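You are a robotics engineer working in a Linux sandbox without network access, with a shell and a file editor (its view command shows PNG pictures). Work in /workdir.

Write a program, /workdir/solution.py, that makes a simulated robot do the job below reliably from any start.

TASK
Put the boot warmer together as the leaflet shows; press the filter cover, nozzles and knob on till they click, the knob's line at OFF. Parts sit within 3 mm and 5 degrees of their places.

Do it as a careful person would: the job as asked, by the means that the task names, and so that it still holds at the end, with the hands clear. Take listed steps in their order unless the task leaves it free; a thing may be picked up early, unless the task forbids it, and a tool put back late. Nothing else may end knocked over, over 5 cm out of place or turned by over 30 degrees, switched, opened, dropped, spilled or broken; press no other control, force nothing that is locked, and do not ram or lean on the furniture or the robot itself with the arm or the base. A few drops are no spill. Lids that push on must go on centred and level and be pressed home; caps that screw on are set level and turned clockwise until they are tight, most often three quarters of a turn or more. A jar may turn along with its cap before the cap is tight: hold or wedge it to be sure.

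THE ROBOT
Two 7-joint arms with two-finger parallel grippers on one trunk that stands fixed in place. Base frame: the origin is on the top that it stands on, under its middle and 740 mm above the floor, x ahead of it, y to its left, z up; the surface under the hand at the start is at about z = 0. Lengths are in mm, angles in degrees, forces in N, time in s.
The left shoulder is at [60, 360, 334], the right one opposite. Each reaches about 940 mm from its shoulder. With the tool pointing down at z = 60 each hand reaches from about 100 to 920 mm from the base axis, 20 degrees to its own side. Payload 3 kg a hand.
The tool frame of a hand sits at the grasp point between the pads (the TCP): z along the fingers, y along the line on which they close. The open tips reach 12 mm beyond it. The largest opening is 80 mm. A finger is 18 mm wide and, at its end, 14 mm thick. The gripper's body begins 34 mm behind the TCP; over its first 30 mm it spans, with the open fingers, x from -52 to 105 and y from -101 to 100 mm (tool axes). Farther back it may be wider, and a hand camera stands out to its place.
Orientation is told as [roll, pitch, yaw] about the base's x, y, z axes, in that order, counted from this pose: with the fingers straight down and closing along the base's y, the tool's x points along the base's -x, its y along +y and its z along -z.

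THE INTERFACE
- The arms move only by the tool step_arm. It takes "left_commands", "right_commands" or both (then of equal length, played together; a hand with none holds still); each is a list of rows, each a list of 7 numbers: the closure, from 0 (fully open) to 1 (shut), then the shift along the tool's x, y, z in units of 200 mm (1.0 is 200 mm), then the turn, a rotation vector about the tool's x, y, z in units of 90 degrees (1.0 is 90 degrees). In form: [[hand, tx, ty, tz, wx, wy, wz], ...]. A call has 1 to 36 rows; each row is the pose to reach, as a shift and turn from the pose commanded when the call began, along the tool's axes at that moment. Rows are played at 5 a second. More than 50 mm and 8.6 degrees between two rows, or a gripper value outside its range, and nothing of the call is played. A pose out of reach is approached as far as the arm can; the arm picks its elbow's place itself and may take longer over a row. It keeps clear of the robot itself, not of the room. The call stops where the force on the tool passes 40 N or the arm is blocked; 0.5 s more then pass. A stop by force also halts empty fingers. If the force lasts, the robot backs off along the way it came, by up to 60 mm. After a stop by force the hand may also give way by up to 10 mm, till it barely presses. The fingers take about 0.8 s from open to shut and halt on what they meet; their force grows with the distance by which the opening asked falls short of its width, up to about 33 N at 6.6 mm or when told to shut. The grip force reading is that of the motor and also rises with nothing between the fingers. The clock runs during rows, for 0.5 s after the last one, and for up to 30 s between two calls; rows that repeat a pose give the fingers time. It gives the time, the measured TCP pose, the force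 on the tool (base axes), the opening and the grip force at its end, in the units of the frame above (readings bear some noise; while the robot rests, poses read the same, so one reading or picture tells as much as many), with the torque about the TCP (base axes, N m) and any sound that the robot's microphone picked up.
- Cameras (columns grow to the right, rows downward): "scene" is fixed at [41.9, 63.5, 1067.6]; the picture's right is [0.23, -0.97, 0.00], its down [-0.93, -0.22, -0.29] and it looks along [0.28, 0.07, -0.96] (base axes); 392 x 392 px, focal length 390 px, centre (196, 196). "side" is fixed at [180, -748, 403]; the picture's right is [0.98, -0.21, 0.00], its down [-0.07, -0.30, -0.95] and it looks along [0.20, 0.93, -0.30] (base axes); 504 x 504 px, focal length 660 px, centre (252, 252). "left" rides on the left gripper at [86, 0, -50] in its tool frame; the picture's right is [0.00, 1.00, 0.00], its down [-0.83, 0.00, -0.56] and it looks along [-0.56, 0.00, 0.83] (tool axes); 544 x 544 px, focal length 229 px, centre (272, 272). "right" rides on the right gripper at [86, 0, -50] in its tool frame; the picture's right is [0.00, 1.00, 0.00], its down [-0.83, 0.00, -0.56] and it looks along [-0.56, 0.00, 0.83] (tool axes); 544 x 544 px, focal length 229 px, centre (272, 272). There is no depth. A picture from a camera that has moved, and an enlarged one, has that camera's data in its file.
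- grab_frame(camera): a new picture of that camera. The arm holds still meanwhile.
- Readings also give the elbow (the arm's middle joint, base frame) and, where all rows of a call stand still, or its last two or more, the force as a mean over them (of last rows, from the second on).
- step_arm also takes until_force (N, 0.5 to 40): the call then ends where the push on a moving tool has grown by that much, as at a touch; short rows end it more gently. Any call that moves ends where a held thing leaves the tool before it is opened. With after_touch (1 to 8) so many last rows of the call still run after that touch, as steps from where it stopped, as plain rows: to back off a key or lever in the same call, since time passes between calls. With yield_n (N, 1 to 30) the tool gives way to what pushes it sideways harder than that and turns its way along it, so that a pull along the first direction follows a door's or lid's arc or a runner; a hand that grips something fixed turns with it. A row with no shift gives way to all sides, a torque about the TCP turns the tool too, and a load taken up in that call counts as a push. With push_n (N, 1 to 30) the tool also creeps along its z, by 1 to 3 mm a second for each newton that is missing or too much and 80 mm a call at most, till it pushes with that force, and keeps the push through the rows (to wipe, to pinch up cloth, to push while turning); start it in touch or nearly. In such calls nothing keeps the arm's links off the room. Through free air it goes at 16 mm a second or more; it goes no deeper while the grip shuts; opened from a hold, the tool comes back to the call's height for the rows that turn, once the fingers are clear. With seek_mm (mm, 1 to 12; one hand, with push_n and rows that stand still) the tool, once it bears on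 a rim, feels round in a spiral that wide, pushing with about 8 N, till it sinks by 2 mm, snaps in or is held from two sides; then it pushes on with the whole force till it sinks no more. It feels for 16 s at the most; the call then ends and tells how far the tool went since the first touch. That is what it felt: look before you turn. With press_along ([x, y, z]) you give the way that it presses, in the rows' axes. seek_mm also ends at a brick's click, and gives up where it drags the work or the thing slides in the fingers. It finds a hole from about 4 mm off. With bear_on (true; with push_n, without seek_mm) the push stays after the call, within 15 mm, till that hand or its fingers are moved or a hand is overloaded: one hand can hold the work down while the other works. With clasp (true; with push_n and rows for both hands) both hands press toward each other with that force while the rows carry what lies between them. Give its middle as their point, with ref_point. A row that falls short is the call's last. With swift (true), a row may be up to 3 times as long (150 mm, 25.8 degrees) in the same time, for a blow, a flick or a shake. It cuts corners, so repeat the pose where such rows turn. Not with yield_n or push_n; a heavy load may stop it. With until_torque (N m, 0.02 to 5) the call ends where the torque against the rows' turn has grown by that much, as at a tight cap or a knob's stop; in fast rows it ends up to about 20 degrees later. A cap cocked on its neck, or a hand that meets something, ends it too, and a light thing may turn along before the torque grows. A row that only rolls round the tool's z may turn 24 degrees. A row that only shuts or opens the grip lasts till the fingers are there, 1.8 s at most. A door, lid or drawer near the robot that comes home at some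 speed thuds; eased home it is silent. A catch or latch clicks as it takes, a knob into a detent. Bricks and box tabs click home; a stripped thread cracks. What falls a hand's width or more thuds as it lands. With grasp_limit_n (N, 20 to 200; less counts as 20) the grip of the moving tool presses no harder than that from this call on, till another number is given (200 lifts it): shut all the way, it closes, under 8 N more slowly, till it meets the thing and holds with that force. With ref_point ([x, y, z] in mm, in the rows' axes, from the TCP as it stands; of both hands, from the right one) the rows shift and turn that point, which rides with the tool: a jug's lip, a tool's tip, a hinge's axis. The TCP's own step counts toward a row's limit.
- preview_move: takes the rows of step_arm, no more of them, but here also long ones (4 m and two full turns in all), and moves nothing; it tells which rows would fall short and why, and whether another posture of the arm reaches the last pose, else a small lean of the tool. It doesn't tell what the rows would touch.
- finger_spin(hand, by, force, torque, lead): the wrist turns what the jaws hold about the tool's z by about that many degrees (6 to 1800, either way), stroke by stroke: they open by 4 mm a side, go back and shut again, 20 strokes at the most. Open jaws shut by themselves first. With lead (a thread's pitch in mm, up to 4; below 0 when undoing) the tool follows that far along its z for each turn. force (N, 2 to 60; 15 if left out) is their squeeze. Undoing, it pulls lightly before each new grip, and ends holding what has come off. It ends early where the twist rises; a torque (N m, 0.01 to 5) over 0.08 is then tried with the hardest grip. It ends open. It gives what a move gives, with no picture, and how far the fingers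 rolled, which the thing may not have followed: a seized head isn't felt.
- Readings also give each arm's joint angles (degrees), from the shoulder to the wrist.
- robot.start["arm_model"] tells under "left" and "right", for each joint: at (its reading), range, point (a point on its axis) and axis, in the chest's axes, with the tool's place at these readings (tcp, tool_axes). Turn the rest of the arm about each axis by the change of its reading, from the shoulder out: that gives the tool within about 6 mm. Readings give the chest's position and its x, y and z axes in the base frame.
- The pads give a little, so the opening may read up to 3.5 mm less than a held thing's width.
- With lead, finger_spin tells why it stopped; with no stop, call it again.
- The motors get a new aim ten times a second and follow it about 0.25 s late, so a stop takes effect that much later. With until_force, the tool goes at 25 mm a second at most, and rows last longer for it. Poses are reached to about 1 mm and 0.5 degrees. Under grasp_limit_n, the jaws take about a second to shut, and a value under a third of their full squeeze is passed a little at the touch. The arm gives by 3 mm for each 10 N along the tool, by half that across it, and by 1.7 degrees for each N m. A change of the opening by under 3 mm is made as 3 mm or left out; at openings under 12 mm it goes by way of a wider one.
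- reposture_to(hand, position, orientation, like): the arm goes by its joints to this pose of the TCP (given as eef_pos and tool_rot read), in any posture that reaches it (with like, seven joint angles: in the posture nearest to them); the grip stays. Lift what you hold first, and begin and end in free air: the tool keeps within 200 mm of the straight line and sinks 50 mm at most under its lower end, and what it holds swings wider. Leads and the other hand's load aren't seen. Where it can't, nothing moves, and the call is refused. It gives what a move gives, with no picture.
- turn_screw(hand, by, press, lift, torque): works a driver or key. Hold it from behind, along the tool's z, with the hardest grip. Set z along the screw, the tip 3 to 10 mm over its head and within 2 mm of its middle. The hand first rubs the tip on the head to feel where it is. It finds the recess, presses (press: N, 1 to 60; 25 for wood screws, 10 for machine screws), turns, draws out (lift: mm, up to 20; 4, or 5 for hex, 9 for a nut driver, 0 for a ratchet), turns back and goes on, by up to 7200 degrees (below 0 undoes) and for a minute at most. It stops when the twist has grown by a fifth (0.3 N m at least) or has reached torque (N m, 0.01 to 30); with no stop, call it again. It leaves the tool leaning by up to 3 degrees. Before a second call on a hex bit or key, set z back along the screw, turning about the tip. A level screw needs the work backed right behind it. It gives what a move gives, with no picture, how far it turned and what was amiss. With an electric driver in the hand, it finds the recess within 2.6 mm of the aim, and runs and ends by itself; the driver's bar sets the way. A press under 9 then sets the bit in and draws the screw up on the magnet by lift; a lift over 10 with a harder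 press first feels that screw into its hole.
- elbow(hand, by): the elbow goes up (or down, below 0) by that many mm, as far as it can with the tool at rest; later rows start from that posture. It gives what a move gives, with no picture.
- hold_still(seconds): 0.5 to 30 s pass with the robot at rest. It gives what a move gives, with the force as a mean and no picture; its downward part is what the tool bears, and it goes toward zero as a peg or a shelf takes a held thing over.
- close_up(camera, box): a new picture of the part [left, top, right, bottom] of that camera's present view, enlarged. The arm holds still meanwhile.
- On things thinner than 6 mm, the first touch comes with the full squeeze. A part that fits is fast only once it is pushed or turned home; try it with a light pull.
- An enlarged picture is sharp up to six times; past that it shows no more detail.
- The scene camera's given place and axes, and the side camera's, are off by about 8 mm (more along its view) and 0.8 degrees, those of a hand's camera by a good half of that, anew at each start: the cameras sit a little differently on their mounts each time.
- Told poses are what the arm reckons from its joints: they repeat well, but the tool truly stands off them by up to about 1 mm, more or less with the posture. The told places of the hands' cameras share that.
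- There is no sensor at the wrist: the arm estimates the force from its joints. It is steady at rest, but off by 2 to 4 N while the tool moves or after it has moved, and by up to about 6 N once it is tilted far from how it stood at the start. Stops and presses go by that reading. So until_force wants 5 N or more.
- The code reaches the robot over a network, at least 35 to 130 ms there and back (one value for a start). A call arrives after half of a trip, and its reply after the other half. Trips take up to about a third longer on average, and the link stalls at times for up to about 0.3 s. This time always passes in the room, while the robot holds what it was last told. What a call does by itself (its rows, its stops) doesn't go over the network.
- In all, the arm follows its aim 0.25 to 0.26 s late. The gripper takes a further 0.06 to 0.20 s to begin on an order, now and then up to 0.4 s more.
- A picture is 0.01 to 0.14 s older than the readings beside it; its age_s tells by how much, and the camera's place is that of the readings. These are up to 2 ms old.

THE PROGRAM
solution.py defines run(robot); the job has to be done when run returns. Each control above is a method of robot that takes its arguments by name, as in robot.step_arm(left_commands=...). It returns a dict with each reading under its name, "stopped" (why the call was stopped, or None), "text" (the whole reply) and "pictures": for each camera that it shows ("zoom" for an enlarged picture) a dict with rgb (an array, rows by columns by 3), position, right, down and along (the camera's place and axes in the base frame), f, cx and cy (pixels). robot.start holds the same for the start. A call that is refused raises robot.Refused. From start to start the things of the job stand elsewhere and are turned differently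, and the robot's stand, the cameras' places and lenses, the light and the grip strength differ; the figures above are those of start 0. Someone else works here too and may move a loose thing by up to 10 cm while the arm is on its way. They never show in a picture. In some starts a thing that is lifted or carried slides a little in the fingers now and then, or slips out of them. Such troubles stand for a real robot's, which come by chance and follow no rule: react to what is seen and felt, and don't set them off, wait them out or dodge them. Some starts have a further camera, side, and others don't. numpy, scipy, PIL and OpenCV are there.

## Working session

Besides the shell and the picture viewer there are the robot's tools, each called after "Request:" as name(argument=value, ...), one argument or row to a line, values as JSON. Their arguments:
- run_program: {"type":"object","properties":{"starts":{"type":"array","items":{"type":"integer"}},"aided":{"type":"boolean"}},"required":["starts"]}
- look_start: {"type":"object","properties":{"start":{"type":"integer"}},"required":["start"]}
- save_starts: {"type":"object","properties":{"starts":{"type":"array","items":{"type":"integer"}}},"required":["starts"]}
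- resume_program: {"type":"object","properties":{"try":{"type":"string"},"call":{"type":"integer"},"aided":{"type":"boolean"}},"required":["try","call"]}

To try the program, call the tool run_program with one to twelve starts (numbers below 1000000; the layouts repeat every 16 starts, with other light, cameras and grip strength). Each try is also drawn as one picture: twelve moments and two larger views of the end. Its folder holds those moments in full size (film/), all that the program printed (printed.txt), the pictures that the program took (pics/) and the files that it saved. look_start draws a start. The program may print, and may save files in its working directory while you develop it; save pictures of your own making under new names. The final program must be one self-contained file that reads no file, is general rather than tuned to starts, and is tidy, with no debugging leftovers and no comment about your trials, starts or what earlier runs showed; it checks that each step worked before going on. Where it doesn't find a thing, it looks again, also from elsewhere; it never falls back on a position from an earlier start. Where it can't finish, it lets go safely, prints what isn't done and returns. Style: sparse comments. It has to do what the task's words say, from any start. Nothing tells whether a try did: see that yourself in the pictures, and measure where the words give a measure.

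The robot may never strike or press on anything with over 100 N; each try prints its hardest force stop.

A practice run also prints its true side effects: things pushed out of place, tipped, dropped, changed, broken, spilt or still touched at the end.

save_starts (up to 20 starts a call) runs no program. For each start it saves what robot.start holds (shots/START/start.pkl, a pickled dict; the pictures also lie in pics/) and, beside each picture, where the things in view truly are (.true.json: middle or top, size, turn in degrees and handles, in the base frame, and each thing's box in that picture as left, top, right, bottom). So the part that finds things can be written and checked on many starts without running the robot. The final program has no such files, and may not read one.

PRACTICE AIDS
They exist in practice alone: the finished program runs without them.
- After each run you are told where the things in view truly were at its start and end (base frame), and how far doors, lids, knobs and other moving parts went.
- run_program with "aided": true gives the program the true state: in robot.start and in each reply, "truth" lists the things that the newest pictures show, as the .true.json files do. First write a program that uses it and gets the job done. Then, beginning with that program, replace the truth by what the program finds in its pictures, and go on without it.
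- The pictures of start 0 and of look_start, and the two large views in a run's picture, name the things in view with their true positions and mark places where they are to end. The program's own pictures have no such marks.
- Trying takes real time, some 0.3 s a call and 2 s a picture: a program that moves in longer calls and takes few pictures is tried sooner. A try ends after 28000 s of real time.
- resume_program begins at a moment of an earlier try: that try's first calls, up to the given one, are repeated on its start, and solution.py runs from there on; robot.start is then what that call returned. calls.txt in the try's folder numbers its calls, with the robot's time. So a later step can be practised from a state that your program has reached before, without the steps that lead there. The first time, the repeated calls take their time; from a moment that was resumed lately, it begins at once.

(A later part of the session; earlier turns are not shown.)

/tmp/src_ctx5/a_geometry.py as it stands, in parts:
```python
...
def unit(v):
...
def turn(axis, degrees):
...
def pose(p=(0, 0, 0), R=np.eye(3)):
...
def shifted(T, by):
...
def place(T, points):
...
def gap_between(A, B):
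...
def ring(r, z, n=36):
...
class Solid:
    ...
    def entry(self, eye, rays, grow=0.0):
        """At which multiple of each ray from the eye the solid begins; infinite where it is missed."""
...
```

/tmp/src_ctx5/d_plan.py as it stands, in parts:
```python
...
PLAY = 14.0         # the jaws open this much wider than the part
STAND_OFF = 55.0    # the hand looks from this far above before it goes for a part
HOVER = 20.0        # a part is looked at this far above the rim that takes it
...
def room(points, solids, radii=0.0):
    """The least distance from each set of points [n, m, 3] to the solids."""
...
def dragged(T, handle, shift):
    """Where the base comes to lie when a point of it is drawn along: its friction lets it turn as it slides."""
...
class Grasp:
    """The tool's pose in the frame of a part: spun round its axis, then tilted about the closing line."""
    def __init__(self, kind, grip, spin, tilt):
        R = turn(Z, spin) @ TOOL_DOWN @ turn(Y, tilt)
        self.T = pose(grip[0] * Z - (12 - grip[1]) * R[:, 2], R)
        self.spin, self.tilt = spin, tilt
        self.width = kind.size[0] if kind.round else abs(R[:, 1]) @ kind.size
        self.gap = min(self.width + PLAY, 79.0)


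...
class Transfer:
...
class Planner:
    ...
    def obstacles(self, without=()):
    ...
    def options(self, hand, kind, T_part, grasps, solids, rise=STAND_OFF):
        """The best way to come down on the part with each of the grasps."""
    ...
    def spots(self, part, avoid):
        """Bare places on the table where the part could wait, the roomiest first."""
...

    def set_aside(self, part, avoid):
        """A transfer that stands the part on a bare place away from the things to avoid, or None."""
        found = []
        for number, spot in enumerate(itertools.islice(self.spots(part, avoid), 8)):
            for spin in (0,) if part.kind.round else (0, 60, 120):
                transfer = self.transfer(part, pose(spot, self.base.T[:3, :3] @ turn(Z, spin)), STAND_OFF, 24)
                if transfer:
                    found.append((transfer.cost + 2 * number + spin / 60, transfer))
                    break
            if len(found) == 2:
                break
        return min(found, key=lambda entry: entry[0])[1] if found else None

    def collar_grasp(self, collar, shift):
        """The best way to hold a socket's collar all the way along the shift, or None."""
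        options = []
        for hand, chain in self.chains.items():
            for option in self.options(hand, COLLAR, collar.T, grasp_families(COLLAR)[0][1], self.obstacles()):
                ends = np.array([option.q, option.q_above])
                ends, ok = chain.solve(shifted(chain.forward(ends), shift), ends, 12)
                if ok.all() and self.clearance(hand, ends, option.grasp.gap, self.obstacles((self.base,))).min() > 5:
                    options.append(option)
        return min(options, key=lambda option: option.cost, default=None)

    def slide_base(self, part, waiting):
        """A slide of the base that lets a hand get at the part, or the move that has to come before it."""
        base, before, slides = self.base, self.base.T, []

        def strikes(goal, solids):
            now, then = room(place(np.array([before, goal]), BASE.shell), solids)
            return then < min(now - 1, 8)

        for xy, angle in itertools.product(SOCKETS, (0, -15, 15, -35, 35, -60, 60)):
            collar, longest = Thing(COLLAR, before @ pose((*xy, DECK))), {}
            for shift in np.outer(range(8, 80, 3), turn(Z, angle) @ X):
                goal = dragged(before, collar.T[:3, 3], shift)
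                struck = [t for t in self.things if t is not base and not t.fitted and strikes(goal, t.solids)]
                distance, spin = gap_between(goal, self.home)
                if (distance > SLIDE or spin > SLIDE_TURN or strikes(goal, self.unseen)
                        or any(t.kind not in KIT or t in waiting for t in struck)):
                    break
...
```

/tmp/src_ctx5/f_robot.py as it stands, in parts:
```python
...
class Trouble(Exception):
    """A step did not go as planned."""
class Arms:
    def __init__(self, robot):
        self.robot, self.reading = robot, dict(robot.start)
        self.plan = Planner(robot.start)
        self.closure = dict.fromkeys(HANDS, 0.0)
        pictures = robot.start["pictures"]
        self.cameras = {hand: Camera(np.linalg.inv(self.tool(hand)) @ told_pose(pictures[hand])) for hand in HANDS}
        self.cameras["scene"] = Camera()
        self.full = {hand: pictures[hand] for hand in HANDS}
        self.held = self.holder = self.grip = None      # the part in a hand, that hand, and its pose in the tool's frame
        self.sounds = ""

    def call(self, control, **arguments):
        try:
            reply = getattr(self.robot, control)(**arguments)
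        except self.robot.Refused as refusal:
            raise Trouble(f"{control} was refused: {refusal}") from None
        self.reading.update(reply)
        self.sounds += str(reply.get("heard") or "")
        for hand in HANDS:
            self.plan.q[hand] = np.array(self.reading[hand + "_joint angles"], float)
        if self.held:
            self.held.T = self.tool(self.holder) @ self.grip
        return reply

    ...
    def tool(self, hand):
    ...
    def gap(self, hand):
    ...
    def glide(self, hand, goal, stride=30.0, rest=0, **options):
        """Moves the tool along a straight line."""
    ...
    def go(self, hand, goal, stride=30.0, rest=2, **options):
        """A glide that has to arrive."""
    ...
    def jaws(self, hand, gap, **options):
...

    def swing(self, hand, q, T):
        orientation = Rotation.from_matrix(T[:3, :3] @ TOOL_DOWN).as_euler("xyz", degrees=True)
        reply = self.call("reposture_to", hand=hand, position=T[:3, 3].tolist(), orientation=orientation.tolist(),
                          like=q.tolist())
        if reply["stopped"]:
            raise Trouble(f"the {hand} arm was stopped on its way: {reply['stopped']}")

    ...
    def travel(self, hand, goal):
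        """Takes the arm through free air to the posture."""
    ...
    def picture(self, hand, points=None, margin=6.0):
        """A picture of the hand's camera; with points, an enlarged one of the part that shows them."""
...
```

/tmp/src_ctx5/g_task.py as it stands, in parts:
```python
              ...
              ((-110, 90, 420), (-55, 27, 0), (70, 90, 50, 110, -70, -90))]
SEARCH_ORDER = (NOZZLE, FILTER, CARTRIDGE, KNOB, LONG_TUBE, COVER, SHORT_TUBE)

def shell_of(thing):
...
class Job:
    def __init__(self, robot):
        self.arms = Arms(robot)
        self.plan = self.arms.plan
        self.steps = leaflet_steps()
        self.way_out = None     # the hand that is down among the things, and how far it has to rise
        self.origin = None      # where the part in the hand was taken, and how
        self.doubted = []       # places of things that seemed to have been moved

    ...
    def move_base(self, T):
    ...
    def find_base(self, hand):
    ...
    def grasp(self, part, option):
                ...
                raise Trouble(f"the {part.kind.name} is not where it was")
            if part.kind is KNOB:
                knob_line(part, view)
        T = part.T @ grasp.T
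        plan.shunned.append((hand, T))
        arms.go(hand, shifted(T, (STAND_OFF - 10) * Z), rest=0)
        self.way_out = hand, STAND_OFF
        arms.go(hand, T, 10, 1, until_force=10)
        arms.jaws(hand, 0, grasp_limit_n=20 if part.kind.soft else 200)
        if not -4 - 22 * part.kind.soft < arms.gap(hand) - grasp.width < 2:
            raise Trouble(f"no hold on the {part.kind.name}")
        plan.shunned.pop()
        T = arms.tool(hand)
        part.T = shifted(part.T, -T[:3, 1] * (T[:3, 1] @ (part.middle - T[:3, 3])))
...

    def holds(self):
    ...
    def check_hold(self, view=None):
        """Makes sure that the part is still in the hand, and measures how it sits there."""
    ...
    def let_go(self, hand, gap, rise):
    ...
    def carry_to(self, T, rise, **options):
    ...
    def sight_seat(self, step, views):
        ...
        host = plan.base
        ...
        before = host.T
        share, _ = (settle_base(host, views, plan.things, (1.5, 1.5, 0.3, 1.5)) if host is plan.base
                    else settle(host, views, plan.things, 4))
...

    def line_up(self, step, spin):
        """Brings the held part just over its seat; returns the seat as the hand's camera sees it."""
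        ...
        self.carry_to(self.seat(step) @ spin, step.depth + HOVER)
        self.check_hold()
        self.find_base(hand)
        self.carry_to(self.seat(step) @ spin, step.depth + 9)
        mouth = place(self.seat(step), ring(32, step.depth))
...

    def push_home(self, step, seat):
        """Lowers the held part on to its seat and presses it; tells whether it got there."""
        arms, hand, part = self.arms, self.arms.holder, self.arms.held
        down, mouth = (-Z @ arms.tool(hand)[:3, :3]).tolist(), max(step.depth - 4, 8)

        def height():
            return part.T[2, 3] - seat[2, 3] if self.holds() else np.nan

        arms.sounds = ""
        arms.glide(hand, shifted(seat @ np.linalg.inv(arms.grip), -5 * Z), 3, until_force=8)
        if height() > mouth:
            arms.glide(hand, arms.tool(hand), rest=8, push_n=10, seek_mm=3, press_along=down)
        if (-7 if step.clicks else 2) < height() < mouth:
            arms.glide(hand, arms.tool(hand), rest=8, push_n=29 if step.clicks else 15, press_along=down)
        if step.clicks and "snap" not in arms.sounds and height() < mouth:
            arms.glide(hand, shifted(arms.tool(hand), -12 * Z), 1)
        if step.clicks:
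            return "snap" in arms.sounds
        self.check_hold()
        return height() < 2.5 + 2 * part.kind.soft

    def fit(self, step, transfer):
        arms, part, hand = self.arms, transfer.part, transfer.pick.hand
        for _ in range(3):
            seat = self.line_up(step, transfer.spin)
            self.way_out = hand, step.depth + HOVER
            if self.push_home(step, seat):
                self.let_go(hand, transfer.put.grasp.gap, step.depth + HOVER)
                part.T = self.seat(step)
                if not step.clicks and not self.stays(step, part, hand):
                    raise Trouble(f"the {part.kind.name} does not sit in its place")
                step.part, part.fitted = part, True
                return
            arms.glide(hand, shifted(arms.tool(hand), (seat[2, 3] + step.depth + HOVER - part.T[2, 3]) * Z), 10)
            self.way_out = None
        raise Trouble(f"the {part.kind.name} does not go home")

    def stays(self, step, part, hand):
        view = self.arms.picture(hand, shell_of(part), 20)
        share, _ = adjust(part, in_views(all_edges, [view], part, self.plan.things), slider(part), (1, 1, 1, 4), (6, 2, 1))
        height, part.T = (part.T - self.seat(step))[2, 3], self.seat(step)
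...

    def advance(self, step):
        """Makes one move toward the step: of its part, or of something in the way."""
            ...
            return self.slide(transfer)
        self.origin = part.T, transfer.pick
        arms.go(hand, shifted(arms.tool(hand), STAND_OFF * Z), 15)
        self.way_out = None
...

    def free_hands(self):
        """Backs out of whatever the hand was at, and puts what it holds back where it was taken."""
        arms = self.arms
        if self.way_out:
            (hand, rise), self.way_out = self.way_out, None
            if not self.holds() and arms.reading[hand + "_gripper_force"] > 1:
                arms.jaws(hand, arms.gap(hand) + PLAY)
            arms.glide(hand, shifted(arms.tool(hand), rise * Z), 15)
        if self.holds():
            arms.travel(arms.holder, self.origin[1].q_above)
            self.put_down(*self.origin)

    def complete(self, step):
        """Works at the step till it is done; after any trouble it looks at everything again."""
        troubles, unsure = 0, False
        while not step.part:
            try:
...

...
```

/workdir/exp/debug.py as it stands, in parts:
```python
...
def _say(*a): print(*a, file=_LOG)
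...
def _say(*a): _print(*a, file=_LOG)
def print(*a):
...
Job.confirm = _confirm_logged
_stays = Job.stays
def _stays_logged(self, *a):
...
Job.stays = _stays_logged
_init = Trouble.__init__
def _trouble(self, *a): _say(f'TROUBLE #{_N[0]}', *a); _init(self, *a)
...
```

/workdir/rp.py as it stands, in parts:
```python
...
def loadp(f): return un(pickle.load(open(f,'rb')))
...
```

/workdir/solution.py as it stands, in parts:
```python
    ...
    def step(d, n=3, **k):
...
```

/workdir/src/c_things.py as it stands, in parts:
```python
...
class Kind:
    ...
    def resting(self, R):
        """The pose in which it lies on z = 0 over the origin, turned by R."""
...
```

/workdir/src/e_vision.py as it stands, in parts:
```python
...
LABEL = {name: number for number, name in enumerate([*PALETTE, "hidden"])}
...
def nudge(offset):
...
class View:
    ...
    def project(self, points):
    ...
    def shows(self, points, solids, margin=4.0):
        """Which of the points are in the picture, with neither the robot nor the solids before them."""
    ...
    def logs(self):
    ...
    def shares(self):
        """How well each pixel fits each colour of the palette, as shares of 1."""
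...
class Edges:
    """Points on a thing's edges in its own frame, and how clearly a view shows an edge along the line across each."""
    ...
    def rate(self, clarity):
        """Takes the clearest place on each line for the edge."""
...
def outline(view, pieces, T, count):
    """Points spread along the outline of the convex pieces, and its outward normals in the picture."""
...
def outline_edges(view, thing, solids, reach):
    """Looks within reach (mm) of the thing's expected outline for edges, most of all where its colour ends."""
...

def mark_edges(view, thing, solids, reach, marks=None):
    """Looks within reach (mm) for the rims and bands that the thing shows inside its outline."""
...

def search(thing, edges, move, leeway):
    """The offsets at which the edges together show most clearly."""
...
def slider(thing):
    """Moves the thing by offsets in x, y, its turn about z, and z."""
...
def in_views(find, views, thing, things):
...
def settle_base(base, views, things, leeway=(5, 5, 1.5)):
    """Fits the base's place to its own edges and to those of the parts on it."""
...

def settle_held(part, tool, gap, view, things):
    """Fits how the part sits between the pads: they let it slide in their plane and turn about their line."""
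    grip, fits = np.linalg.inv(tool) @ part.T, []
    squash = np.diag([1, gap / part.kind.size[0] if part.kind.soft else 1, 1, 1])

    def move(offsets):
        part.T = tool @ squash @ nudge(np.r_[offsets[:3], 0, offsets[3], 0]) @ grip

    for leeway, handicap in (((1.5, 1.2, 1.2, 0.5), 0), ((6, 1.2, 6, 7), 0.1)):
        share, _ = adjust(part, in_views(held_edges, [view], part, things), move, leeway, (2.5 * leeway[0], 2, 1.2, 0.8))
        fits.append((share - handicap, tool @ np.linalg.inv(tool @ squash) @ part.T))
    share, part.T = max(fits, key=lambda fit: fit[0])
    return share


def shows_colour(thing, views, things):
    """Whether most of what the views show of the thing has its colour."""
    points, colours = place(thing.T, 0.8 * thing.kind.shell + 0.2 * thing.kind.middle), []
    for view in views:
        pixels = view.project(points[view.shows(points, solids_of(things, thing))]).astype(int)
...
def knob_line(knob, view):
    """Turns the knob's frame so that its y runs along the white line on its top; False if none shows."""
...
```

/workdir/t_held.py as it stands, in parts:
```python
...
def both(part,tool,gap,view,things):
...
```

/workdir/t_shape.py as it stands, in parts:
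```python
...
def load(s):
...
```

View /tmp/a.png

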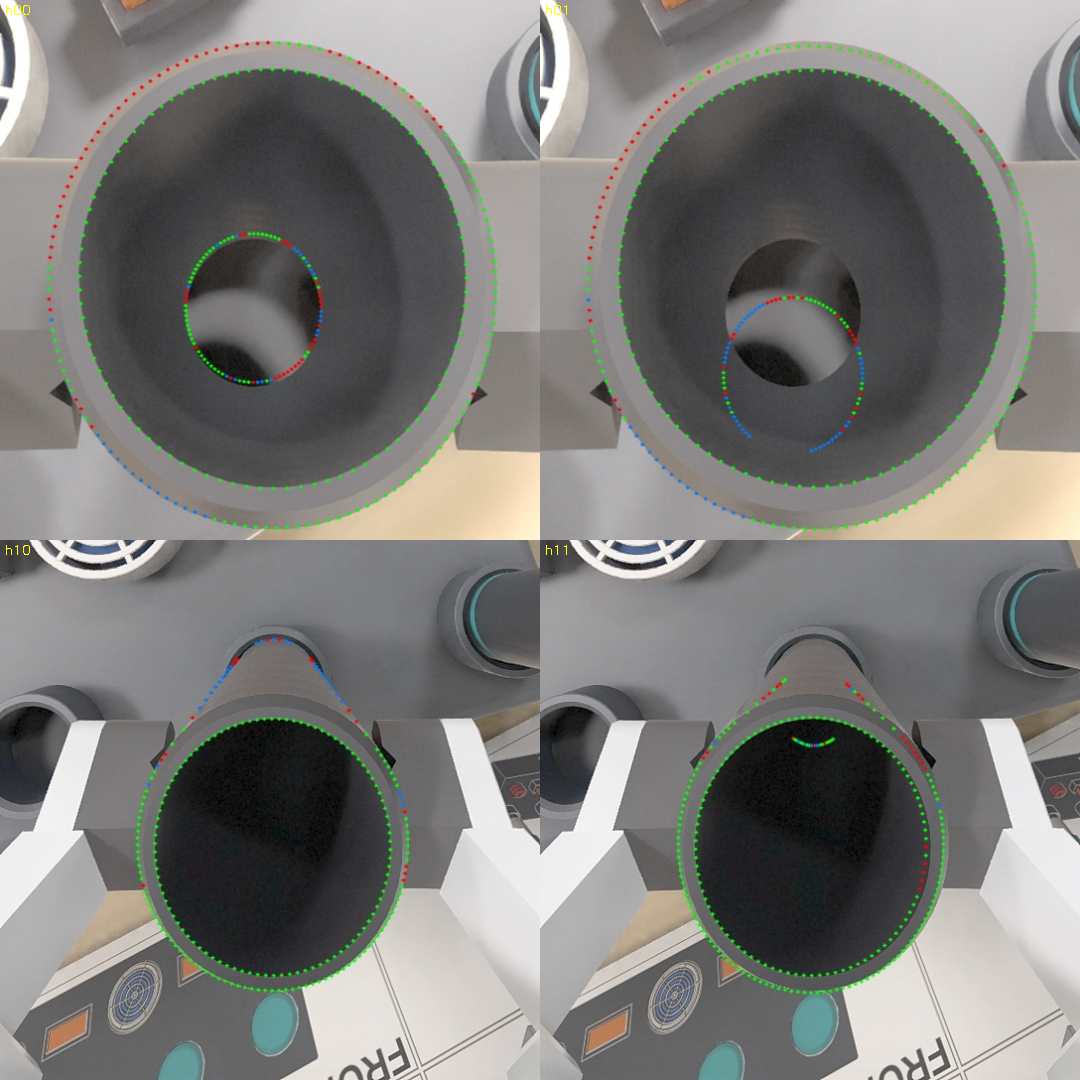

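```bash
cd /workdir && python3 - <<'E'
p='src/e_vision.py'; s=open(p).read()
old=s[s.index('def mark_edges('):s.index('def search(')]
new='''def edges_along(view, T, points, ways, faces, reach):
    """Lines across a curve on a face of the thing at T, each pointing the given way."""
    pixels, inward, onward = (view.project(place(T, points + 0.1 * way)) for way in (0, ways, np.cross(faces, ways)))
    normals = unit((onward - pixels)[:, ::-1] * (1, -1))
    return Edges(view, T, points, normals * np.sign(((inward - pixels) * normals).sum(1))[:, None], reach)


def mark_edges(view, thing, solids, reach):
    """Looks within reach (mm) for the rims and bands that the thing shows inside its outline."""
    T = thing.T
    for colour, points, ways, faces in thing.kind.marks:
        facing = (unit(view.T[:3, 3] - place(T, points)) * (faces @ T[:3, :3].T)).sum(1) > 0.04
        keep = facing & view.shows(place(T, points), solids)
        if keep.any():
            edges = edges_along(view, T, points[keep], ways[keep], faces[keep], reach)
            rise = edges.rise(view.shares[LABEL[colour]] if colour else view.logs.mean(2)).clip(0)
            yield edges.rate(rise / (rise + 0.2))


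def all_edges(view, thing, solids, reach):
    return [*outline_edges(view, thing, solids, reach), *mark_edges(view, thing, solids, reach)]


def held_edges(view, part, solids, reach):
    """All edges of a part in the air; of a tube also the far opening, where the view goes through the bore."""
    yield from all_edges(view, part, solids, reach)
    out, eye = ring(1, 0, 96), place(np.linalg.inv(part.T), view.T[:3, 3])[0]
    at_top = BORE * out + (eye - BORE * out) * part.kind.height / max(eye[2], 1)
    out = out[np.linalg.norm(at_top[:, :2], axis=1) < BORE - 2]
    if part.kind in TUBES and len(out) > 30:
        edges = edges_along(view, part.T, BORE * out, out, Z, reach)
        rise = abs(edges.rise(view.logs.mean(2)))
        yield edges.rate(rise / (rise + 0.2))


'''
s=s.replace(old,new); open(p,'w').write(s)
E
cat > t_held2.py <<'E'
from t_held import *
import collections
S=collections.defaultdict(list); rnd=np.random.default_rng(1)
for f in sorted(glob.glob(f'runs/029_start*/v*settle_held_*.pkl'))[int(sys.argv[1])::2]:
    name,part,(tool,gap,view,things),k=loadp(f)
    if len(sys.argv)>2 and sys.argv[2] not in part.kind.name: continue
    fits=both(part,tool,gap,view,things); R=tool[:3,:3]; ref=fits[0][1]
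    tilt=np.degrees(np.arccos(np.clip(-(R.T@part.T[:3,2])[2],-1,1)))
    rec=[f,part.kind.name,tilt,[(s,np.linalg.norm((T-part.T)[:2,3]),(T-part.T)[2,3],gap_between(T,part.T)[1]) for s,T in fits]]
    for d in ([0,5,0],[rnd.choice([-3,3]),3,rnd.choice([-4,4])]):
        part.T=shifted(tool@nudge(np.r_[d[0],0,0,0,d[2],0])@np.linalg.inv(tool)@ref,d[1]*Z)
        rec.append([(s,np.linalg.norm((T-ref)[:2,3]),(T-ref)[2,3],gap_between(T,ref)[1]) for s,T in both(part,tool,gap,view,things)])
    S[0].append(rec)
pickle.dump(S[0],open(f'/tmp/held{sys.argv[1]}.pkl','wb'))
E
cat > t_held3.py <<'E'
import pickle,numpy as np,collections
R=sum((pickle.load(open(f'/tmp/held{i}.pkl','rb')) for i in (0,1)),[])
G=collections.defaultdict(list)
for r in R: G[r[1]+(' steep' if 'long' in r[1] and r[2]>40 else '')].append(np.array(r[3:]))
for k,v in sorted(G.items()):
    v=np.array(v); print(k,len(v))
    for h in (0.05,0.1,0.15,0.2):
        pick=(v[:,:,1,0]-h>v[:,:,0,0]); c=np.where(pick[...,None],v[:,:,1],v[:,:,0])
        print('   h',h,'bad(xy>2):',(c[:,:,1]>2).sum(0),'bad(>3.5):',(c[:,:,1]>3.5).sum(0),'z>3',(abs(c[:,:,2])>3).sum(0),'min share',c[:,:,0].min(0).round(2))
E
export OMP_NUM_THREADS=1; time (python3 t_held2.py 0 & python3 t_held2.py 1; wait); python3 t_held3.py
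```

```text
air filter 40
   h 0.05 bad(xy>2): [11  7  8] bad(>3.5): [3 1 2] z>3 [2 2 1] min share [0.55 0.65 0.62]
   h 0.1 bad(xy>2): [10  7  9] bad(>3.5): [3 1 3] z>3 [2 2 1] min share [0.55 0.65 0.62]
   h 0.15 bad(xy>2): [10  7  9] bad(>3.5): [3 1 3] z>3 [2 2 1] min share [0.55 0.65 0.62]
   h 0.2 bad(xy>2): [9 7 9] bad(>3.5): [3 1 3] z>3 [2 4 1] min share [0.55 0.65 0.62]
charcoal cartridge 58
   h 0.05 bad(xy>2): [ 0  0 11] bad(>3.5): [0 0 1] z>3 [0 3 3] min share [0.95 0.61 0.57]
   h 0.1 bad(xy>2): [ 0  0 12] bad(>3.5): [0 0 2] z>3 [0 8 3] min share [0.95 0.61 0.5 ]
   h 0.15 bad(xy>2): [ 0  0 13] bad(>3.5): [0 0 2] z>3 [ 0 11  7] min share [0.95 0.61 0.5 ]
   h 0.2 bad(xy>2): [ 0  0 16] bad(>3.5): [0 0 4] z>3 [ 0 13  7] min share [0.95 0.61 0.5 ]
filter cover 21
   h 0.05 bad(xy>2): [0 0 0] bad(>3.5): [0 0 0] z>3 [0 0 0] min share [0.87 0.86 0.85]
   h 0.1 bad(xy>2): [0 0 0] bad(>3.5): [0 0 0] z>3 [0 0 0] min share [0.81 0.86 0.85]
   h 0.15 bad(xy>2): [0 0 1] bad(>3.5): [0 0 0] z>3 [0 0 0] min share [0.8  0.84 0.73]
   h 0.2 bad(xy>2): [0 0 1] bad(>3.5): [0 0 0] z>3 [0 0 0] min share [0.8  0.84 0.73]
long tube 54
   h 0.05 bad(xy>2): [0 1 7] bad(>3.5): [0 1 7] z>3 [0 0 0] min share [0.62 0.64 0.64]
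   h 0.1 bad(xy>2): [ 0  1 10] bad(>3.5): [0 1 9] z>3 [0 1 0] min share [0.62 0.63 0.6 ]
   h 0.15 bad(xy>2): [ 0  1 14] bad(>3.5): [ 0  1 12] z>3 [0 7 0] min share [0.62 0.53 0.55]
   h 0.2 bad(xy>2): [ 0  1 18] bad(>3.5): [ 0  1 15] z>3 [ 0 14  0] min share [0.62 0.52 0.49]
long tube steep 52
   h 0.05 bad(xy>2): [ 3  3 41] bad(>3.5): [ 3  3 39] z>3 [1 0 1] min share [0.64 0.6  0.59]
   h 0.1 bad(xy>2): [ 1  2 44] bad(>3.5): [ 1  2 44] z>3 [1 0 1] min share [0.63 0.6  0.5 ]
   h 0.15 bad(xy>2): [ 0  2 46] bad(>3.5): [ 0  2 46] z>3 [1 0 0] min share [0.63 0.6  0.5 ]
   h 0.2 bad(xy>2): [ 0  2 47] bad(>3.5): [ 0  2 47] z>3 [1 0 1] min share [0.63 0.6  0.45]
nozzle 62
   h 0.05 bad(xy>2): [1 2 2] bad(>3.5): [0 0 0] z>3 [1 1 1] min share [0.88 0.85 0.85]
   h 0.1 bad(xy>2): [0 2 2] bad(>3.5): [0 0 0] z>3 [1 1 1] min share [0.82 0.85 0.82]
   h 0.15 bad(xy>2): [0 2 2] bad(>3.5): [0 0 0] z>3 [1 2 1] min share [0.82 0.75 0.82]
   h 0.2 bad(xy>2): [0 4 3] bad(>3.5): [0 0 0] z>3 [1 5 1] min share [0.82 0.75 0.78]
short tube 54
   h 0.05 bad(xy>2): [0 0 2] bad(>3.5): [0 0 2] z>3 [0 0 0] min share [0.74 0.76 0.72]
   h 0.1 bad(xy>2): [0 0 3] bad(>3.5): [0 0 3] z>3 [0 0 0] min share [0.74 0.76 0.67]
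   h 0.15 bad(xy>2): [0 1 4] bad(>3.5): [0 0 4] z>3 [0 0 0] min share [0.74 0.76 0.67]
   h 0.2 bad(xy>2): [0 3 9] bad(>3.5): [0 0 8] z>3 [0 2 0] min share [0.74 0.67 0.61]
timer knob 23
   h 0.05 bad(xy>2): [0 0 3] bad(>3.5): [0 0 0] z>3 [0 0 0] min share [0.95 0.91 0.91]
   h 0.1 bad(xy>2): [0 0 4] bad(>3.5): [0 0 0] z>3 [0 0 0] min share [0.95 0.91 0.91]
   h 0.15 bad(xy>2): [0 0 5] bad(>3.5): [0 0 0] z>3 [0 0 0] min share [0.95 0.91 0.89]
   h 0.2 bad(xy>2): [0 1 6] bad(>3.5): [0 0 0] z>3 [0 0 1] min share [0.95 0.83 0.8 ]
real	1m26.806s
user	2m42.709s
sys	0m3.088s
```

```bash
cd /workdir && export OMP_NUM_THREADS=1; python3 t_held.py '029_start*' filt | head -42; grep -n "air filter" -A14 runs/029_start26/debug.txt | sed -n '/#19[0-9]/,$p' | cut -c1-190 | head -50
```

```text
start17 v072 t 0 | 1.00 [-0.1 -1.4  0.1] 0.0 | 1.00 [-0.3 -1.4  0.2] 0.4
start17 v076 t 3 | 1.00 [-0.2 -0.8  0.5] 0.1 | 0.98 [-1.6 -0.8  1.6] 2.7
start17 v080 t 3 | 1.00 [-0.7  0.2  0.6] 0.1 | 1.00 [-2.3  0.3  1.8] 2.5
start17 v085 t 3 | 1.00 [0.2 0.2 0.4] 0.0 | 1.00 [-0.7  0.3  1. ] 1.2
start2 v071 t30 | 0.55 [0.3 0.  1.1] 0.0 | 0.52 [-0.3 -0.   1.4] 0.0
start2 v076 t30 | 1.00 [ 0.4 -1.3  1.3] 0.0 | 1.00 [-0.  -1.2  1.5] 1.6
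start2 v080 t30 | 1.00 [-0.2 -0.4  0.4] 0.0 | 1.00 [-0.6 -0.4  0.5] 1.7
start2 v084 t30 | 1.00 [ 0.1 -0.   0.5] 0.0 | 1.00 [-0.6  0.   0.7] 1.3
start21 v116 t30 | 1.00 [-0.7  1.1  0.4] 0.1 | 1.00 [-1.2  1.   0.8] 0.4
start21 v120 t30 | 1.00 [-0.4  0.2  0.2] 0.0 | 1.00 [-0.8  0.2  0.4] 0.4
start21 v135 t 1 | 0.98 [ 0.2  1.2 -0.3] 0.0 | 0.93 [ 0.4  1.2 -0.5] 0.0
start21 v139 t 3 | 0.77 [-0.5 -0.4  0.6] 0.0 | 0.98 [-3.  -0.9  2.4] 2.8
start21 v143 t 3 | 0.93 [-1.1 -0.2 -0.1] 0.1 | 0.93 [-2.6 -0.3  0.9] 2.1
start21 v147 t 3 | 1.00 [ 0.6 -0.7  0.9] 0.0 | 1.00 [ 0.2 -0.8  1.3] 0.9
start25 v119 t30 | 1.00 [-0.6 -0.3 -0.2] 0.0 | 1.00 [-0.7 -0.3 -0.2] 0.5
start25 v123 t30 | 1.00 [-0.7  0.   0.1] 0.0 | 1.00 [-0.9  0.   0.1] 0.9
start25 v127 t30 | 1.00 [-0.7  0.1  0.4] 0.0 | 1.00 [-1.1  0.1  0.7] 0.8
start25 v132 t30 | 1.00 [0.2 0.3 0.2] 0.0 | 1.00 [0.1 0.3 0.3] 0.5
start26 v196 t15 | 1.00 [-0.4 -2.6  0.5] 0.1 | 1.00 [-0.4 -2.6  0.5] 0.3
start26 v200 t17 | 0.98 [-1.2 -0.3  0.4] 0.1 | 1.00 [-2.4 -0.3  1.3] 1.1
start26 v204 t17 | 0.96 [-1.2 -0.4  0.6] 0.0 | 1.00 [-2.7 -0.3  1.7] 1.2
start26 v210 t17 | 0.54 [-0.5 -0.4 -0.4] 0.0 | 0.77 [-5.2 -0.2 -2.2] 6.0
start26 v213 t 9 | 0.67 [-0.3 -0.1  0.5] 0.0 | 0.98 [-4.  -0.1  4. ] 9.0
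start26 v217 t 3 | 0.93 [-0.6  0.2  0.2] 0.1 | 1.00 [-3.2  0.5  1.8] 3.2
start26 v223 t 3 | 0.54 [-0.5 -0.6 -0.4] 0.0 | 0.96 [-6.4 -0.3 -0.2] 8.3
start26 v226 t 6 | 0.84 [-0.1 -0.3  0.1] 0.1 | 1.00 [-3.2 -0.   1.7] 6.7
start26 v230 t 6 | 0.78 [-0.2 -0.6  0.5] 0.1 | 1.00 [-3.6 -0.3  2.4] 6.4
start26 v235 t 6 | 0.67 [-0.6 -0.3 -0.9] 0.0 | 1.00 [-3.2 -0.2 -0.4] 7.1
start3 v070 t15 | 0.98 [-2.4 -0.6 -0.4] 0.1 | 1.00 [-3.  -0.6 -0.2] 1.0
start3 v074 t15 | 1.00 [-0.8  0.6  0.4] 0.0 | 1.00 [-1.   0.6  0.5] 0.1
start3 v078 t15 | 1.00 [-0.7 -0.2  0.3] 0.0 | 1.00 [-0.9 -0.2  0.5] 0.5
start3 v081 t15 | 1.00 [-0.   0.2  0.2] 0.0 | 1.00 [-1.   0.2  0.6] 1.2
start4 v085 t 0 | 1.00 [-0.7  2.1 -0.8] 0.1 | 1.00 [-0.7  2.1 -0.8] 0.1
start4 v089 t 3 | 1.00 [-0.6 -0.1  0.2] 0.1 | 1.00 [-2.4 -0.2  1.4] 2.7
start4 v093 t 3 | 1.00 [-0.6  0.3  0.4] 0.1 | 1.00 [-2.2  0.3  1.5] 2.6
start4 v098 t 3 | 1.00 [0.6 0.1 1. ] 0.0 | 1.00 [-0.5 -0.2  1.8] 1.5
start7 v081 t 0 | 1.00 [-1.6 -0.8 -0.4] 0.0 | 1.00 [-1.7 -0.8 -0.3] 0.1
start7 v085 t 0 | 1.00 [-0.4 -0.5  0.7] 0.1 | 1.00 [-0.3 -0.5  0.7] 0.6
start7 v089 t 0 | 1.00 [-0.7  0.1  0.5] 0.1 | 1.00 [-0.5  0.1  0.4] 0.7
start7 v092 t 0 | 1.00 [-0.1 -0.3  0. ] 0.0 | 1.00 [-0.8 -0.3  0.5] 0.5
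121-  #192 t292.4 step r  [210.1 334.2  72.6] F [ 1.2 -0.5  2. ] gap 58.9 0.1   
122-  #193 t294.9 step r {'until_force': 10} [211.  332.9  27. ] F [ 0.8 -0.3  1.7] gap 58.9 0.0   
123-  #194 t298.7 step r {'grasp_limit_n': 20} [211.1 332.6  27.4] F [ 0.5 -1.1  3.3] gap 23.7 18.0   
124-  #195 t300.5 step r  [210.9 332.9  82. ] F [-0.1 -1.  -0.8] gap 23.7 17.7   
125:    @196 settle_held air filter -> [212.3 334.9  55.3] by [ 3.6 -0.1  0.7] [-1.5 -1.5  0. ] 0.9
126-  #199 t304.2 step r  [359.5 313.1 122.5] F [ 2.1 -1.3 -1.7] gap 23.7 18.1   
127:    @200 settle_held air filter -> [362.1 314.5  96.1] by [ 0.2 -0.2  0.3] [-0.1 -0.  -0. ] 0.98
128-    @201 settle_base warmer base -> [403.5 306.1   0. ] by [ 2.2 -1.6  0. ] [0.  0.  0.3] [0.67, 410.0]
129-  #202 t306.0 step r  [361.7 310.4 111.5] F [ 1.8 -1.4  2.5] gap 23.7 18.4   
130:    @204 settle_held air filter -> [364.5 312.   85.2] by [0.4 0.  0.1] [-0.1 -0.   0. ] 1.0
131-    @204 settle_base warmer base -> [403.9 306.9  -0.6] by [ 0.4  0.9 -0.6] [ 0.   0.  -0.1] [0.67, 436.0]
132-  #205 t307.7 step r  [361.  311.1 105.7] F [ 1.4 -2.1  0.7] gap 23.7 17.8   
133-  #206 t308.9 step r  [361.8 311.9 103.7] F [-0.5 -0.7  0.5] gap 23.7 17.0   
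134-  #207 t310.3 step r {'until_force': 8} [362.4 312.  101.7] F [ 0.4 -0.6  0.2] gap 23.7 17.9 touch  
135-  #208 t314.9 step r {'push_n': 10, 'seek_mm': 3} [363.3 307.8  94.6] F [-1.3  0.5  1. ] gap 23.7 17.8 STOP stopped in row 9 (right hand): it sank and bears again, or is held from two si
136-  #209 t317.3 step r {'push_n': 15} [363.8 308.3  94.4] F [-3.8 -4.7 14.5] gap 24.0 18.7   
137:    @210 settle_held air filter -> [365.9 314.9  71.5] by [-0.7  3.5  3.3] [8.1 1.1 0. ] 0.65
138-  #211 t318.8 step r  [362.9 308.2 109.7] F [ 1.4 -2.5 -0.5] gap 23.7 17.6   
139-  #212 t320.1 step r  [361.9 310.2 120. ] F [ 0.4 -0.9  1.6] gap 23.7 17.8   
140:    @213 settle_held air filter -> [364.7 313.4  94.4] by [ 0.1  1.1 -1.9] [6.  0.7 0. ] 0.9
141-    @214 settle_base warmer base -> [403.6 306.1   0. ] by [0.1 0.1 0. ] [ 0.   0.  -0.1] [0.69, 423.0]
142-  #215 t322.0 step r  [360.9 312.3 110.6] F [-0.2 -1.7  0.9] gap 23.7 17.9   
143:    @217 settle_held air filter -> [363.4 312.7  85. ] by [-0.5 -0.1  0.2] [0. 0. 0.] 0.98
144-    @217 settle_base warmer base -> [403.6 306.7  -0.6] by [ 0.1  0.6 -0.6] [ 0.   0.  -0.1] [0.72, 465.0]
145-  #218 t323.7 step r  [361.4 311.8 105.4] F [-2.1 -1.8  2.7] gap 23.7 17.8   
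146-  #219 t324.9 step r  [361.5 313.  103.4] F [-0.2  0.2  0. ] gap 23.7 17.9   
147-  #220 t325.9 step r {'until_force': 8} [361.3 313.  102. ] F [-0.6 -2.2  1.2] gap 23.7 17.7 touch  
148-  #221 t330.4 step r {'push_n': 10, 'seek_mm': 3} [361.7 308.6  95. ] F [-0.3  0.1  2.8] gap 23.7 17.9 STOP stopped in row 9 (right hand): it sank and bears again, or is held from two si
149-  #222 t332.8 step r {'push_n': 15} [362.1 309.   94.9] F [-2.3 -5.7 14.4] gap 24.0 18.7   
150:    @223 settle_held air filter -> [364.  315.2  70.7] by [-0.5  4.6  1.4] [8.6 1.1 0. ] 0.9
151-  #224 t334.1 step r  [362.  308.9 112.8] F [-1.6 -1.  -1.2] gap 23.7 17.9   
152-  #225 t335.5 step r  [362.  310.9 120.8] F [-0.1 -1.1 -1.2] gap 23.7 17.9   
153:    @226 settle_held air filter -> [364.5 311.5  96.2] by [ 0.1 -0.7  0.4] [ 0.1  0.  -0. ] 0.96
154-    @227 settle_base warmer base -> [403.5 306.5   0. ] by [-0.1  0.4  0. ] [ 0.   0.  -0.1] [0.7, 475.0]
155-  #228 t337.2 step r  [361.3 312.8 110.1] F [ 0.5 -0.9 -0.1] gap 23.7 17.8   
156:    @230 settle_held air filter -> [364.2 312.6  85.4] by [ 0.3 -0.5 -0.1] [ 0.1  0.  -0. ] 0.98
157-    @230 settle_base warmer base -> [403.9 306.5  -0.3] by [ 0.3 -0.  -0.3] [ 0.  0. -0.] [0.74, 520.0]
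158-  #231 t338.9 step r  [361.2 312.6 104.5] F [2.1 0.1 0.5] gap 23.7 17.6   
159-  #232 t340.1 step r {'until_force': 8} [361.4 312.8 100.3] F [-0.6 -2.2  3. ] gap 23.7 17.9 touch  
160-  #233 t348.2 step r {'push_n': 10, 'seek_mm': 3} [361.3 307.   95.2] F [ 0.8  0.9 -0.3] gap 23.7 17.9 STOP stopped in row 9 (right hand): it sank and bears again, or is held from two si
161-  #234 t350.6 step r {'push_n': 15} [362.  308.1  94.3] F [-0.9 -3.  14.4] gap 24.0 18.1   
162:    @235 settle_held air filter -> [364.6 310.1  70.9] by [-0.1  1.2  1.3] [ 6.2  0.8 -0. ] 0.86
163-  #236 t352.0 step r  [362.1 307.  111.2] F [-0.7 -2.1  0. ] gap 23.7 17.7   
164:TROUBLE #236 the air filter does not go home
165:PRINT the air filter does not go home; looking again
166-  #239 t356.2 step r  [208.  334.1  64. ] F [ 1.4 -2.6  1.6] gap 23.7 17.3   
167-TROUBLE #239 the right hand did not arrive: it fell short
168-PRINT the right hand did not arrive: it fell short; looking again
169-  #241 t358.4 step r  [208.7 333.7  62.8] F [-0.9 -1.2  1.4] gap 23.7 17.7   
170-TROUBLE #241 the right hand did not arrive: it fell short
```

```bash
cd /workdir && python3 - <<'E'
def sub(p,old,new,count=1):
    s=open(p).read(); assert s.count(old)>=1,(p,old[:60]); open(p,'w').write(s.replace(old,new))
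def between(p,a,b,new):
    s=open(p).read(); i=s.index(a); j=s.index(b,i); open(p,'w').write(s[:i]+new+s[j:])
V,P,G='src/e_vision.py','src/d_plan.py','src/g_task.py'
between(V,'def settle_held(','def shows_colour(','''def settle_held(part, tool, gap, view, things):
    """Fits how the part sits between the pads: they let it slide in their plane and turn about their line."""
    before, fits = part.T, []
    grip = np.linalg.inv(tool) @ before
    squash = np.diag([1, (gap + 1) / part.kind.size[0] if part.kind.soft else 1, 1, 1])

    def move(offsets):
        part.T = tool @ nudge(np.r_[offsets[:3], 0, offsets[3], 0]) @ squash @ grip

    for leeway, handicap in (((1.5, 1.2, 1.2, 0.5), 0), ((6, 1.2, 6, 7), 0.12)):
        share, _ = adjust(part, in_views(held_edges, [view], part, things), move, leeway, (2.5 * leeway[0], 2, 1.2, 0.8))
        fits.append((share - handicap, part.T @ np.linalg.inv(squash @ grip) @ grip))
    share, part.T = max(fits, key=lambda fit: fit[0])
    if part.kind.soft and gap_between(part.T, before)[0] < 4:   # squeezed foam shows its place less well than it was taken
        part.T = before
    return share


''')
sub(P,"        self.spin, self.tilt = spin, tilt\n","        self.grip, self.spin, self.tilt = grip, spin, tilt\n")
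between(P,'    def set_aside(','    def collar_grasp(','''    def set_aside(self, part, avoid):
        """A transfer that stands the part on a bare place away from the things to avoid, or None."""
        found = []
        for number, spot in enumerate(itertools.islice(self.spots(part, avoid), 8)):
            for spin in (0,) if part.kind.round else (0, 60, 120):
                transfer = self.transfer(part, pose(spot, self.base.T[:3, :3] @ turn(Z, spin)), STAND_OFF, 24)
                if transfer:
                    found.append((transfer.cost + 2 * number + spin / 60, transfer))
                    break
            if len(found) == 2:
                break
        if found:
            return min(found, key=lambda entry: entry[0])[1]
        return None if part.upright else self.lay_aside(part, avoid)

    def lay_aside(self, part, avoid):
        """A transfer that lays the lying part where it can be stood up from, or None."""
        before = part.T
        for spot in itertools.islice(self.spots(part, avoid), 4):
            found = []
            for yaw in range(0, 360, 45):
                part.T = goal = shifted(part.kind.resting(turn(Z, yaw) @ before[:3, :3]), spot)
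                clear = room(place(goal[None], part.kind.shell), self.obstacles((part,))[1:])[0] > 25
                onward = clear and self.transfer(part, pose(spot), STAND_OFF, 24)
                part.T = before
                if transfer := onward and self.transfer(part, goal, STAND_OFF, 24):
                    found.append((transfer.cost + onward.cost, transfer))
            if found:
                return min(found, key=lambda entry: entry[0])[1]
        return None

    def put_away(self, part, pick):
        """A transfer that stands the part, as it is held, on a bare place; None if there is none."""
        grasp, solids, found = pick.grasp, self.obstacles((part,)), []
        grasps = [Grasp(part.kind, grasp.grip, grasp.spin + spin, grasp.tilt) for spin in range(0, 360, 15)]
        for number, spot in enumerate(itertools.islice(self.spots(part, ()), 10)):
            found += [Transfer(part, pose(spot), pick, put, put.cost + number)
                      for put in self.options(pick.hand, part.kind, pose(spot), grasps, solids)]
        return min(found, key=lambda transfer: transfer.cost, default=None)

''')
sub(G,"grasp_limit_n=20 if part.kind.soft else 200","grasp_limit_n=20 if part.kind in (FILTER, COLLAR) else 200")
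sub(G,"settle_base(host, views, plan.things, (1.5, 1.5, 0.3, 1.5))","settle_base(host, views, plan.things, (1.5, 1.5, 0.3))")
between(G,'    def push_home(','    def advance(','''    def push_home(self, step, seat):
        """Lowers the held part on to its seat and presses it; returns how far above its place it stays."""
        arms, hand, part = self.arms, self.arms.holder, self.arms.held

        def height():
            return part.T[2, 3] - seat[2, 3] if self.holds() else np.nan

        arms.sounds = ""
        arms.glide(hand, shifted(seat @ np.linalg.inv(arms.grip), -5 * Z), 3, until_force=8)
        if height() > ENTERED:
            arms.bear_down(hand, 10, seek_mm=3)
        if part.kind is not KNOB and (-7 if step.clicks else 2) < height() < max(step.depth - 4, ENTERED):
            arms.bear_down(hand, 29 if step.clicks else 15)
        if arms.clicked:
            return 0.0
        self.check_hold()
        return height()

    def fit(self, step, transfer):
        arms, part, hand, rise = self.arms, transfer.part, transfer.pick.hand, step.depth + HOVER
        for _ in range(3):
            seat = self.line_up(step, transfer.spin)
            self.way_out = hand, rise
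            height = self.push_home(step, seat)
            if height < ENTERED:
                break
            arms.glide(hand, shifted(arms.tool(hand), (rise - height) * Z), 10)
            self.way_out = None
        else:
            raise Trouble(f"the {part.kind.name} does not go in")
        self.let_go(hand, transfer.put.grasp.gap, rise)
        part.T = shifted(seat, height * Z)
        if not arms.clicked:
            seen = self.look_at_seat(part, seat, hand)
            if step.clicks or max(height, seen) > 3:
                self.press(step, part, seat, hand)
        step.part, part.fitted, part.T = part, True, self.seat(step)

    def look_at_seat(self, part, seat, hand):
        """Makes sure that the part has stayed on its seat, the right way round; returns how high it seems to stand."""
        view = self.arms.picture(hand, shell_of(part), 20)
        share, _ = adjust(part, in_views(all_edges, [view], part, self.plan.things), slider(part), (1, 1, 1, 4), (6, 2, 1))
        if share < 0.3:
            raise Trouble(f"the {part.kind.name} does not sit in its place")
        if part.kind is KNOB and knob_line(part, view) and gap_between(part.T, seat)[1] > 3:
            raise Trouble("the knob's line is not at OFF")
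        return part.T[2, 3] - seat[2, 3]

    def press(self, step, part, seat, hand):
        """Presses the part home with the fingertips, which can't turn it as the pads may."""
        arms = self.arms
        arms.jaws(hand, 6)
        T = arms.tool(hand)
        lowest = place(T, (9 * np.clip(-20 * T[2, 0], -1, 1), 0, 12))[0]
        home = shifted(T, seat[:3, 3] + part.kind.height * Z - lowest)
        arms.go(hand, shifted(home, (ENTERED + 5) * Z))
        self.way_out = hand, HOVER
        arms.glide(hand, shifted(home, -5 * Z), 3, until_force=8)
        arms.bear_down(hand, 29 if step.clicks else 12)
        if step.clicks and not arms.clicked:
            arms.glide(hand, shifted(arms.tool(hand), -12 * Z), 1)
        height = (arms.tool(hand) - home)[2, 3]
        self.let_go(hand, 6, HOVER + ENTERED)
        if not (arms.clicked if step.clicks else -8 < height < 3):
            raise Trouble(f"the {part.kind.name} does not go home")

    def put_down(self, transfer):
        arms, part, hand = self.arms, self.arms.held, transfer.put.hand
        goal = transfer.goal @ transfer.spin
        self.check_hold()
        self.carry_to(goal, 10, stride=15)
        self.way_out = hand, STAND_OFF
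        arms.glide(hand, shifted(goal @ np.linalg.inv(arms.grip), -8 * Z), 3, until_force=6)
        part.T = shifted(goal, (part.T - goal)[:3, 3] * (1, 1, 0))
        self.let_go(hand, transfer.pick.grasp.gap, STAND_OFF)

    def slide(self, transfer):
        arms, plan, collar, hand = self.arms, self.plan, transfer.part, transfer.pick.hand
        before = collar.T[:3, 3]
        goal = shifted(arms.tool(hand), (transfer.goal[:3, 3] - before) * (1, 1, 0))
        for _ in range(12):
            if gap_between(arms.tool(hand), goal)[0] > 2:
                arms.glide(hand, goal, 3, 2, until_force=25)
        self.move_base(dragged(plan.base.T, before, collar.T[:3, 3] - before))
        self.let_go(hand, transfer.pick.grasp.gap, STAND_OFF)
        self.find_base(hand)

''')
sub(G,'''        self.origin = part.T, transfer.pick
''','''        self.way_back = Transfer(part, part.T, transfer.pick, transfer.pick, 0)
''')
sub(G,'''            self.check_hold()
            self.put_down(transfer.goal @ transfer.spin, transfer.put)
''','''            self.put_down(transfer)
''')
between(G,'    def free_hands(','    def complete(','''    def free_hands(self):
        """Backs out of whatever the hand was at, and sets down what it holds."""
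        arms = self.arms
        if self.way_out:
            (hand, rise), self.way_out = self.way_out, None
            if not self.holds() and arms.reading[hand + "_gripper_force"] > 1:
                arms.jaws(hand, arms.gap(hand) + PLAY)
            arms.glide(hand, shifted(arms.tool(hand), rise * Z), 15)
        if self.holds():
            transfer = self.plan.put_away(arms.held, self.way_back.pick) or self.way_back
            self.plan.shunned.append((arms.holder, transfer.goal @ transfer.put.grasp.T))
            arms.travel(arms.holder, transfer.put.q_above)
            self.put_down(transfer)
            self.plan.shunned.pop()

''')
sub(G,"        self.origin = None      # where the part in the hand was taken, and how\n","        self.way_back = None    # the transfer that would return the part in the hand\n")
sub(G,"SEARCH_ORDER = (","ENTERED = 8.0       # a part that stands less than this over its seat has found its way in\nSEARCH_ORDER = (")
R='src/f_robot.py'
sub(R,'''    def swing(self''','''    def bear_down(self, hand, force, **options):
        """Pushes straight down with the force."""
        T = self.tool(hand)
        self.glide(hand, T, rest=8, push_n=force, press_along=(-Z @ T[:3, :3]).tolist(), **options)

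    def swing(self''')
sub(R,'''        self.sounds = ""
''','''        self.clicked = False
''')
sub(R,'''        self.sounds += str(reply.get("heard") or "")
''','''        self.clicked |= "snap" in str(reply.get("heard"))
''')
sub(G,'arms.sounds = ""','arms.clicked = False')
D='exp/debug.py'
between(D,'_stays = Job.stays','_init = Trouble','''_stays = Job.look_at_seat
def _stays_logged(self, part, seat, hand):
    global adjust
    f = adjust
    def g(thing, *b, **k):
        T0 = thing.T; r = f(thing, *b, **k); _say('    stays', thing.kind.name, thing.T[:3, 3] - seat[:3, 3], np.round(r, 2).tolist(), 'in hand', round((T0 - seat)[2, 3], 1)); return r
    adjust = g
    try: return _stays(self, part, seat, hand)
    finally:
        adjust = f
        if part.kind is KNOB: _say('    LINE', round(gap_between(part.T, seat)[1], 1))
Job.look_at_seat = _stays_logged
''')
E
./build.sh exp/debug.py; cat t_plan.py
```

```text
from dev import *
def setup(s):
    P=Planner(load(s)); P.things=true_things(s); P.q=dict(PARKED); P.unseen=[]
    base=[t for t in P.things if t.kind is BASE][0]; by=base.T[1,3]; P.base=base; P.home=base.T
    if not [t for t in P.things if t.kind is LEAFLET and abs(t.T[1,3]-by)<200]: P.things.append(Thing(LEAFLET,pose((522,by,0),turn(Z,-90))))
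    if not [t for t in P.things if t.kind is BOARD]: P.things.append(Thing(BOARD,pose((378,by+265,0))))
    edge=[t for t in P.things if t.kind is BOARD][0].T[1,3]+130
    g=np.array([(x,y,0.) for x in range(100,640,20) for y in np.arange(by-400,edge-45,20)]); P.bare_table=g
    return P,base
if __name__=='__main__':
  for s in map(int,sys.argv[1:]):
    P,base=setup(s); line=f'== {s}: '; t0=time.time()
    for st in leaflet_steps():
      for n in range(8):
        goal=base.T@st.seat
        r=P.next_transfer(st,goal)
        if not r:
            part=P.loose(st.kind)[0]; line+=f"{st.kind.name} FAIL{part.middle} | "; part.T=goal; part.fitted=True; break
        pick,put,part=r.pick,r.put,r.part; h=pick.hand; P.q[other_hand(h)]=PARKED[other_hand(h)]
        a=P.route(h,P.q[h],pick.q_above,PARKED[other_hand(h)],pick.grasp.gap); P.q[h]=pick.q_above
        if part.kind is COLLAR:
            d=r.goal[:3,3]-part.T[:3,3]; b0=base.T; base.T=dragged(base.T,part.T[:3,3],d)
            for t in P.things:
                if t.fitted: t.T=base.T@np.linalg.inv(b0)@t.T
            line+=f'SLIDE {d[:2]} {np.round(gap_between(base.T,P.home))} {h[0]} c{r.cost:.0f} {bool(a)} | '; continue
        b=P.route(h,P.q[h],put.q_above,PARKED[other_hand(h)],pick.grasp.width,part,np.linalg.inv(pick.grasp.T)); P.q[h]=put.q_above
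        fin=r.goal is goal
        line+=f"{part.kind.name.split()[-1][:4]}{'' if fin else ' ASIDE'+str(part.T[:2,3].round())+str(r.goal[:2,3].round())} {h[0]}{pick.grasp.tilt}{'F' if abs(pick.q[4])>110 else ''} c{r.cost:.0f}{'' if a and b else ' NOROUTE'+str((bool(a),bool(b)))} | "
        part.T=r.goal
        if fin: part.fitted=True; break
    print(line,round(time.time()-t0),flush=True)
```

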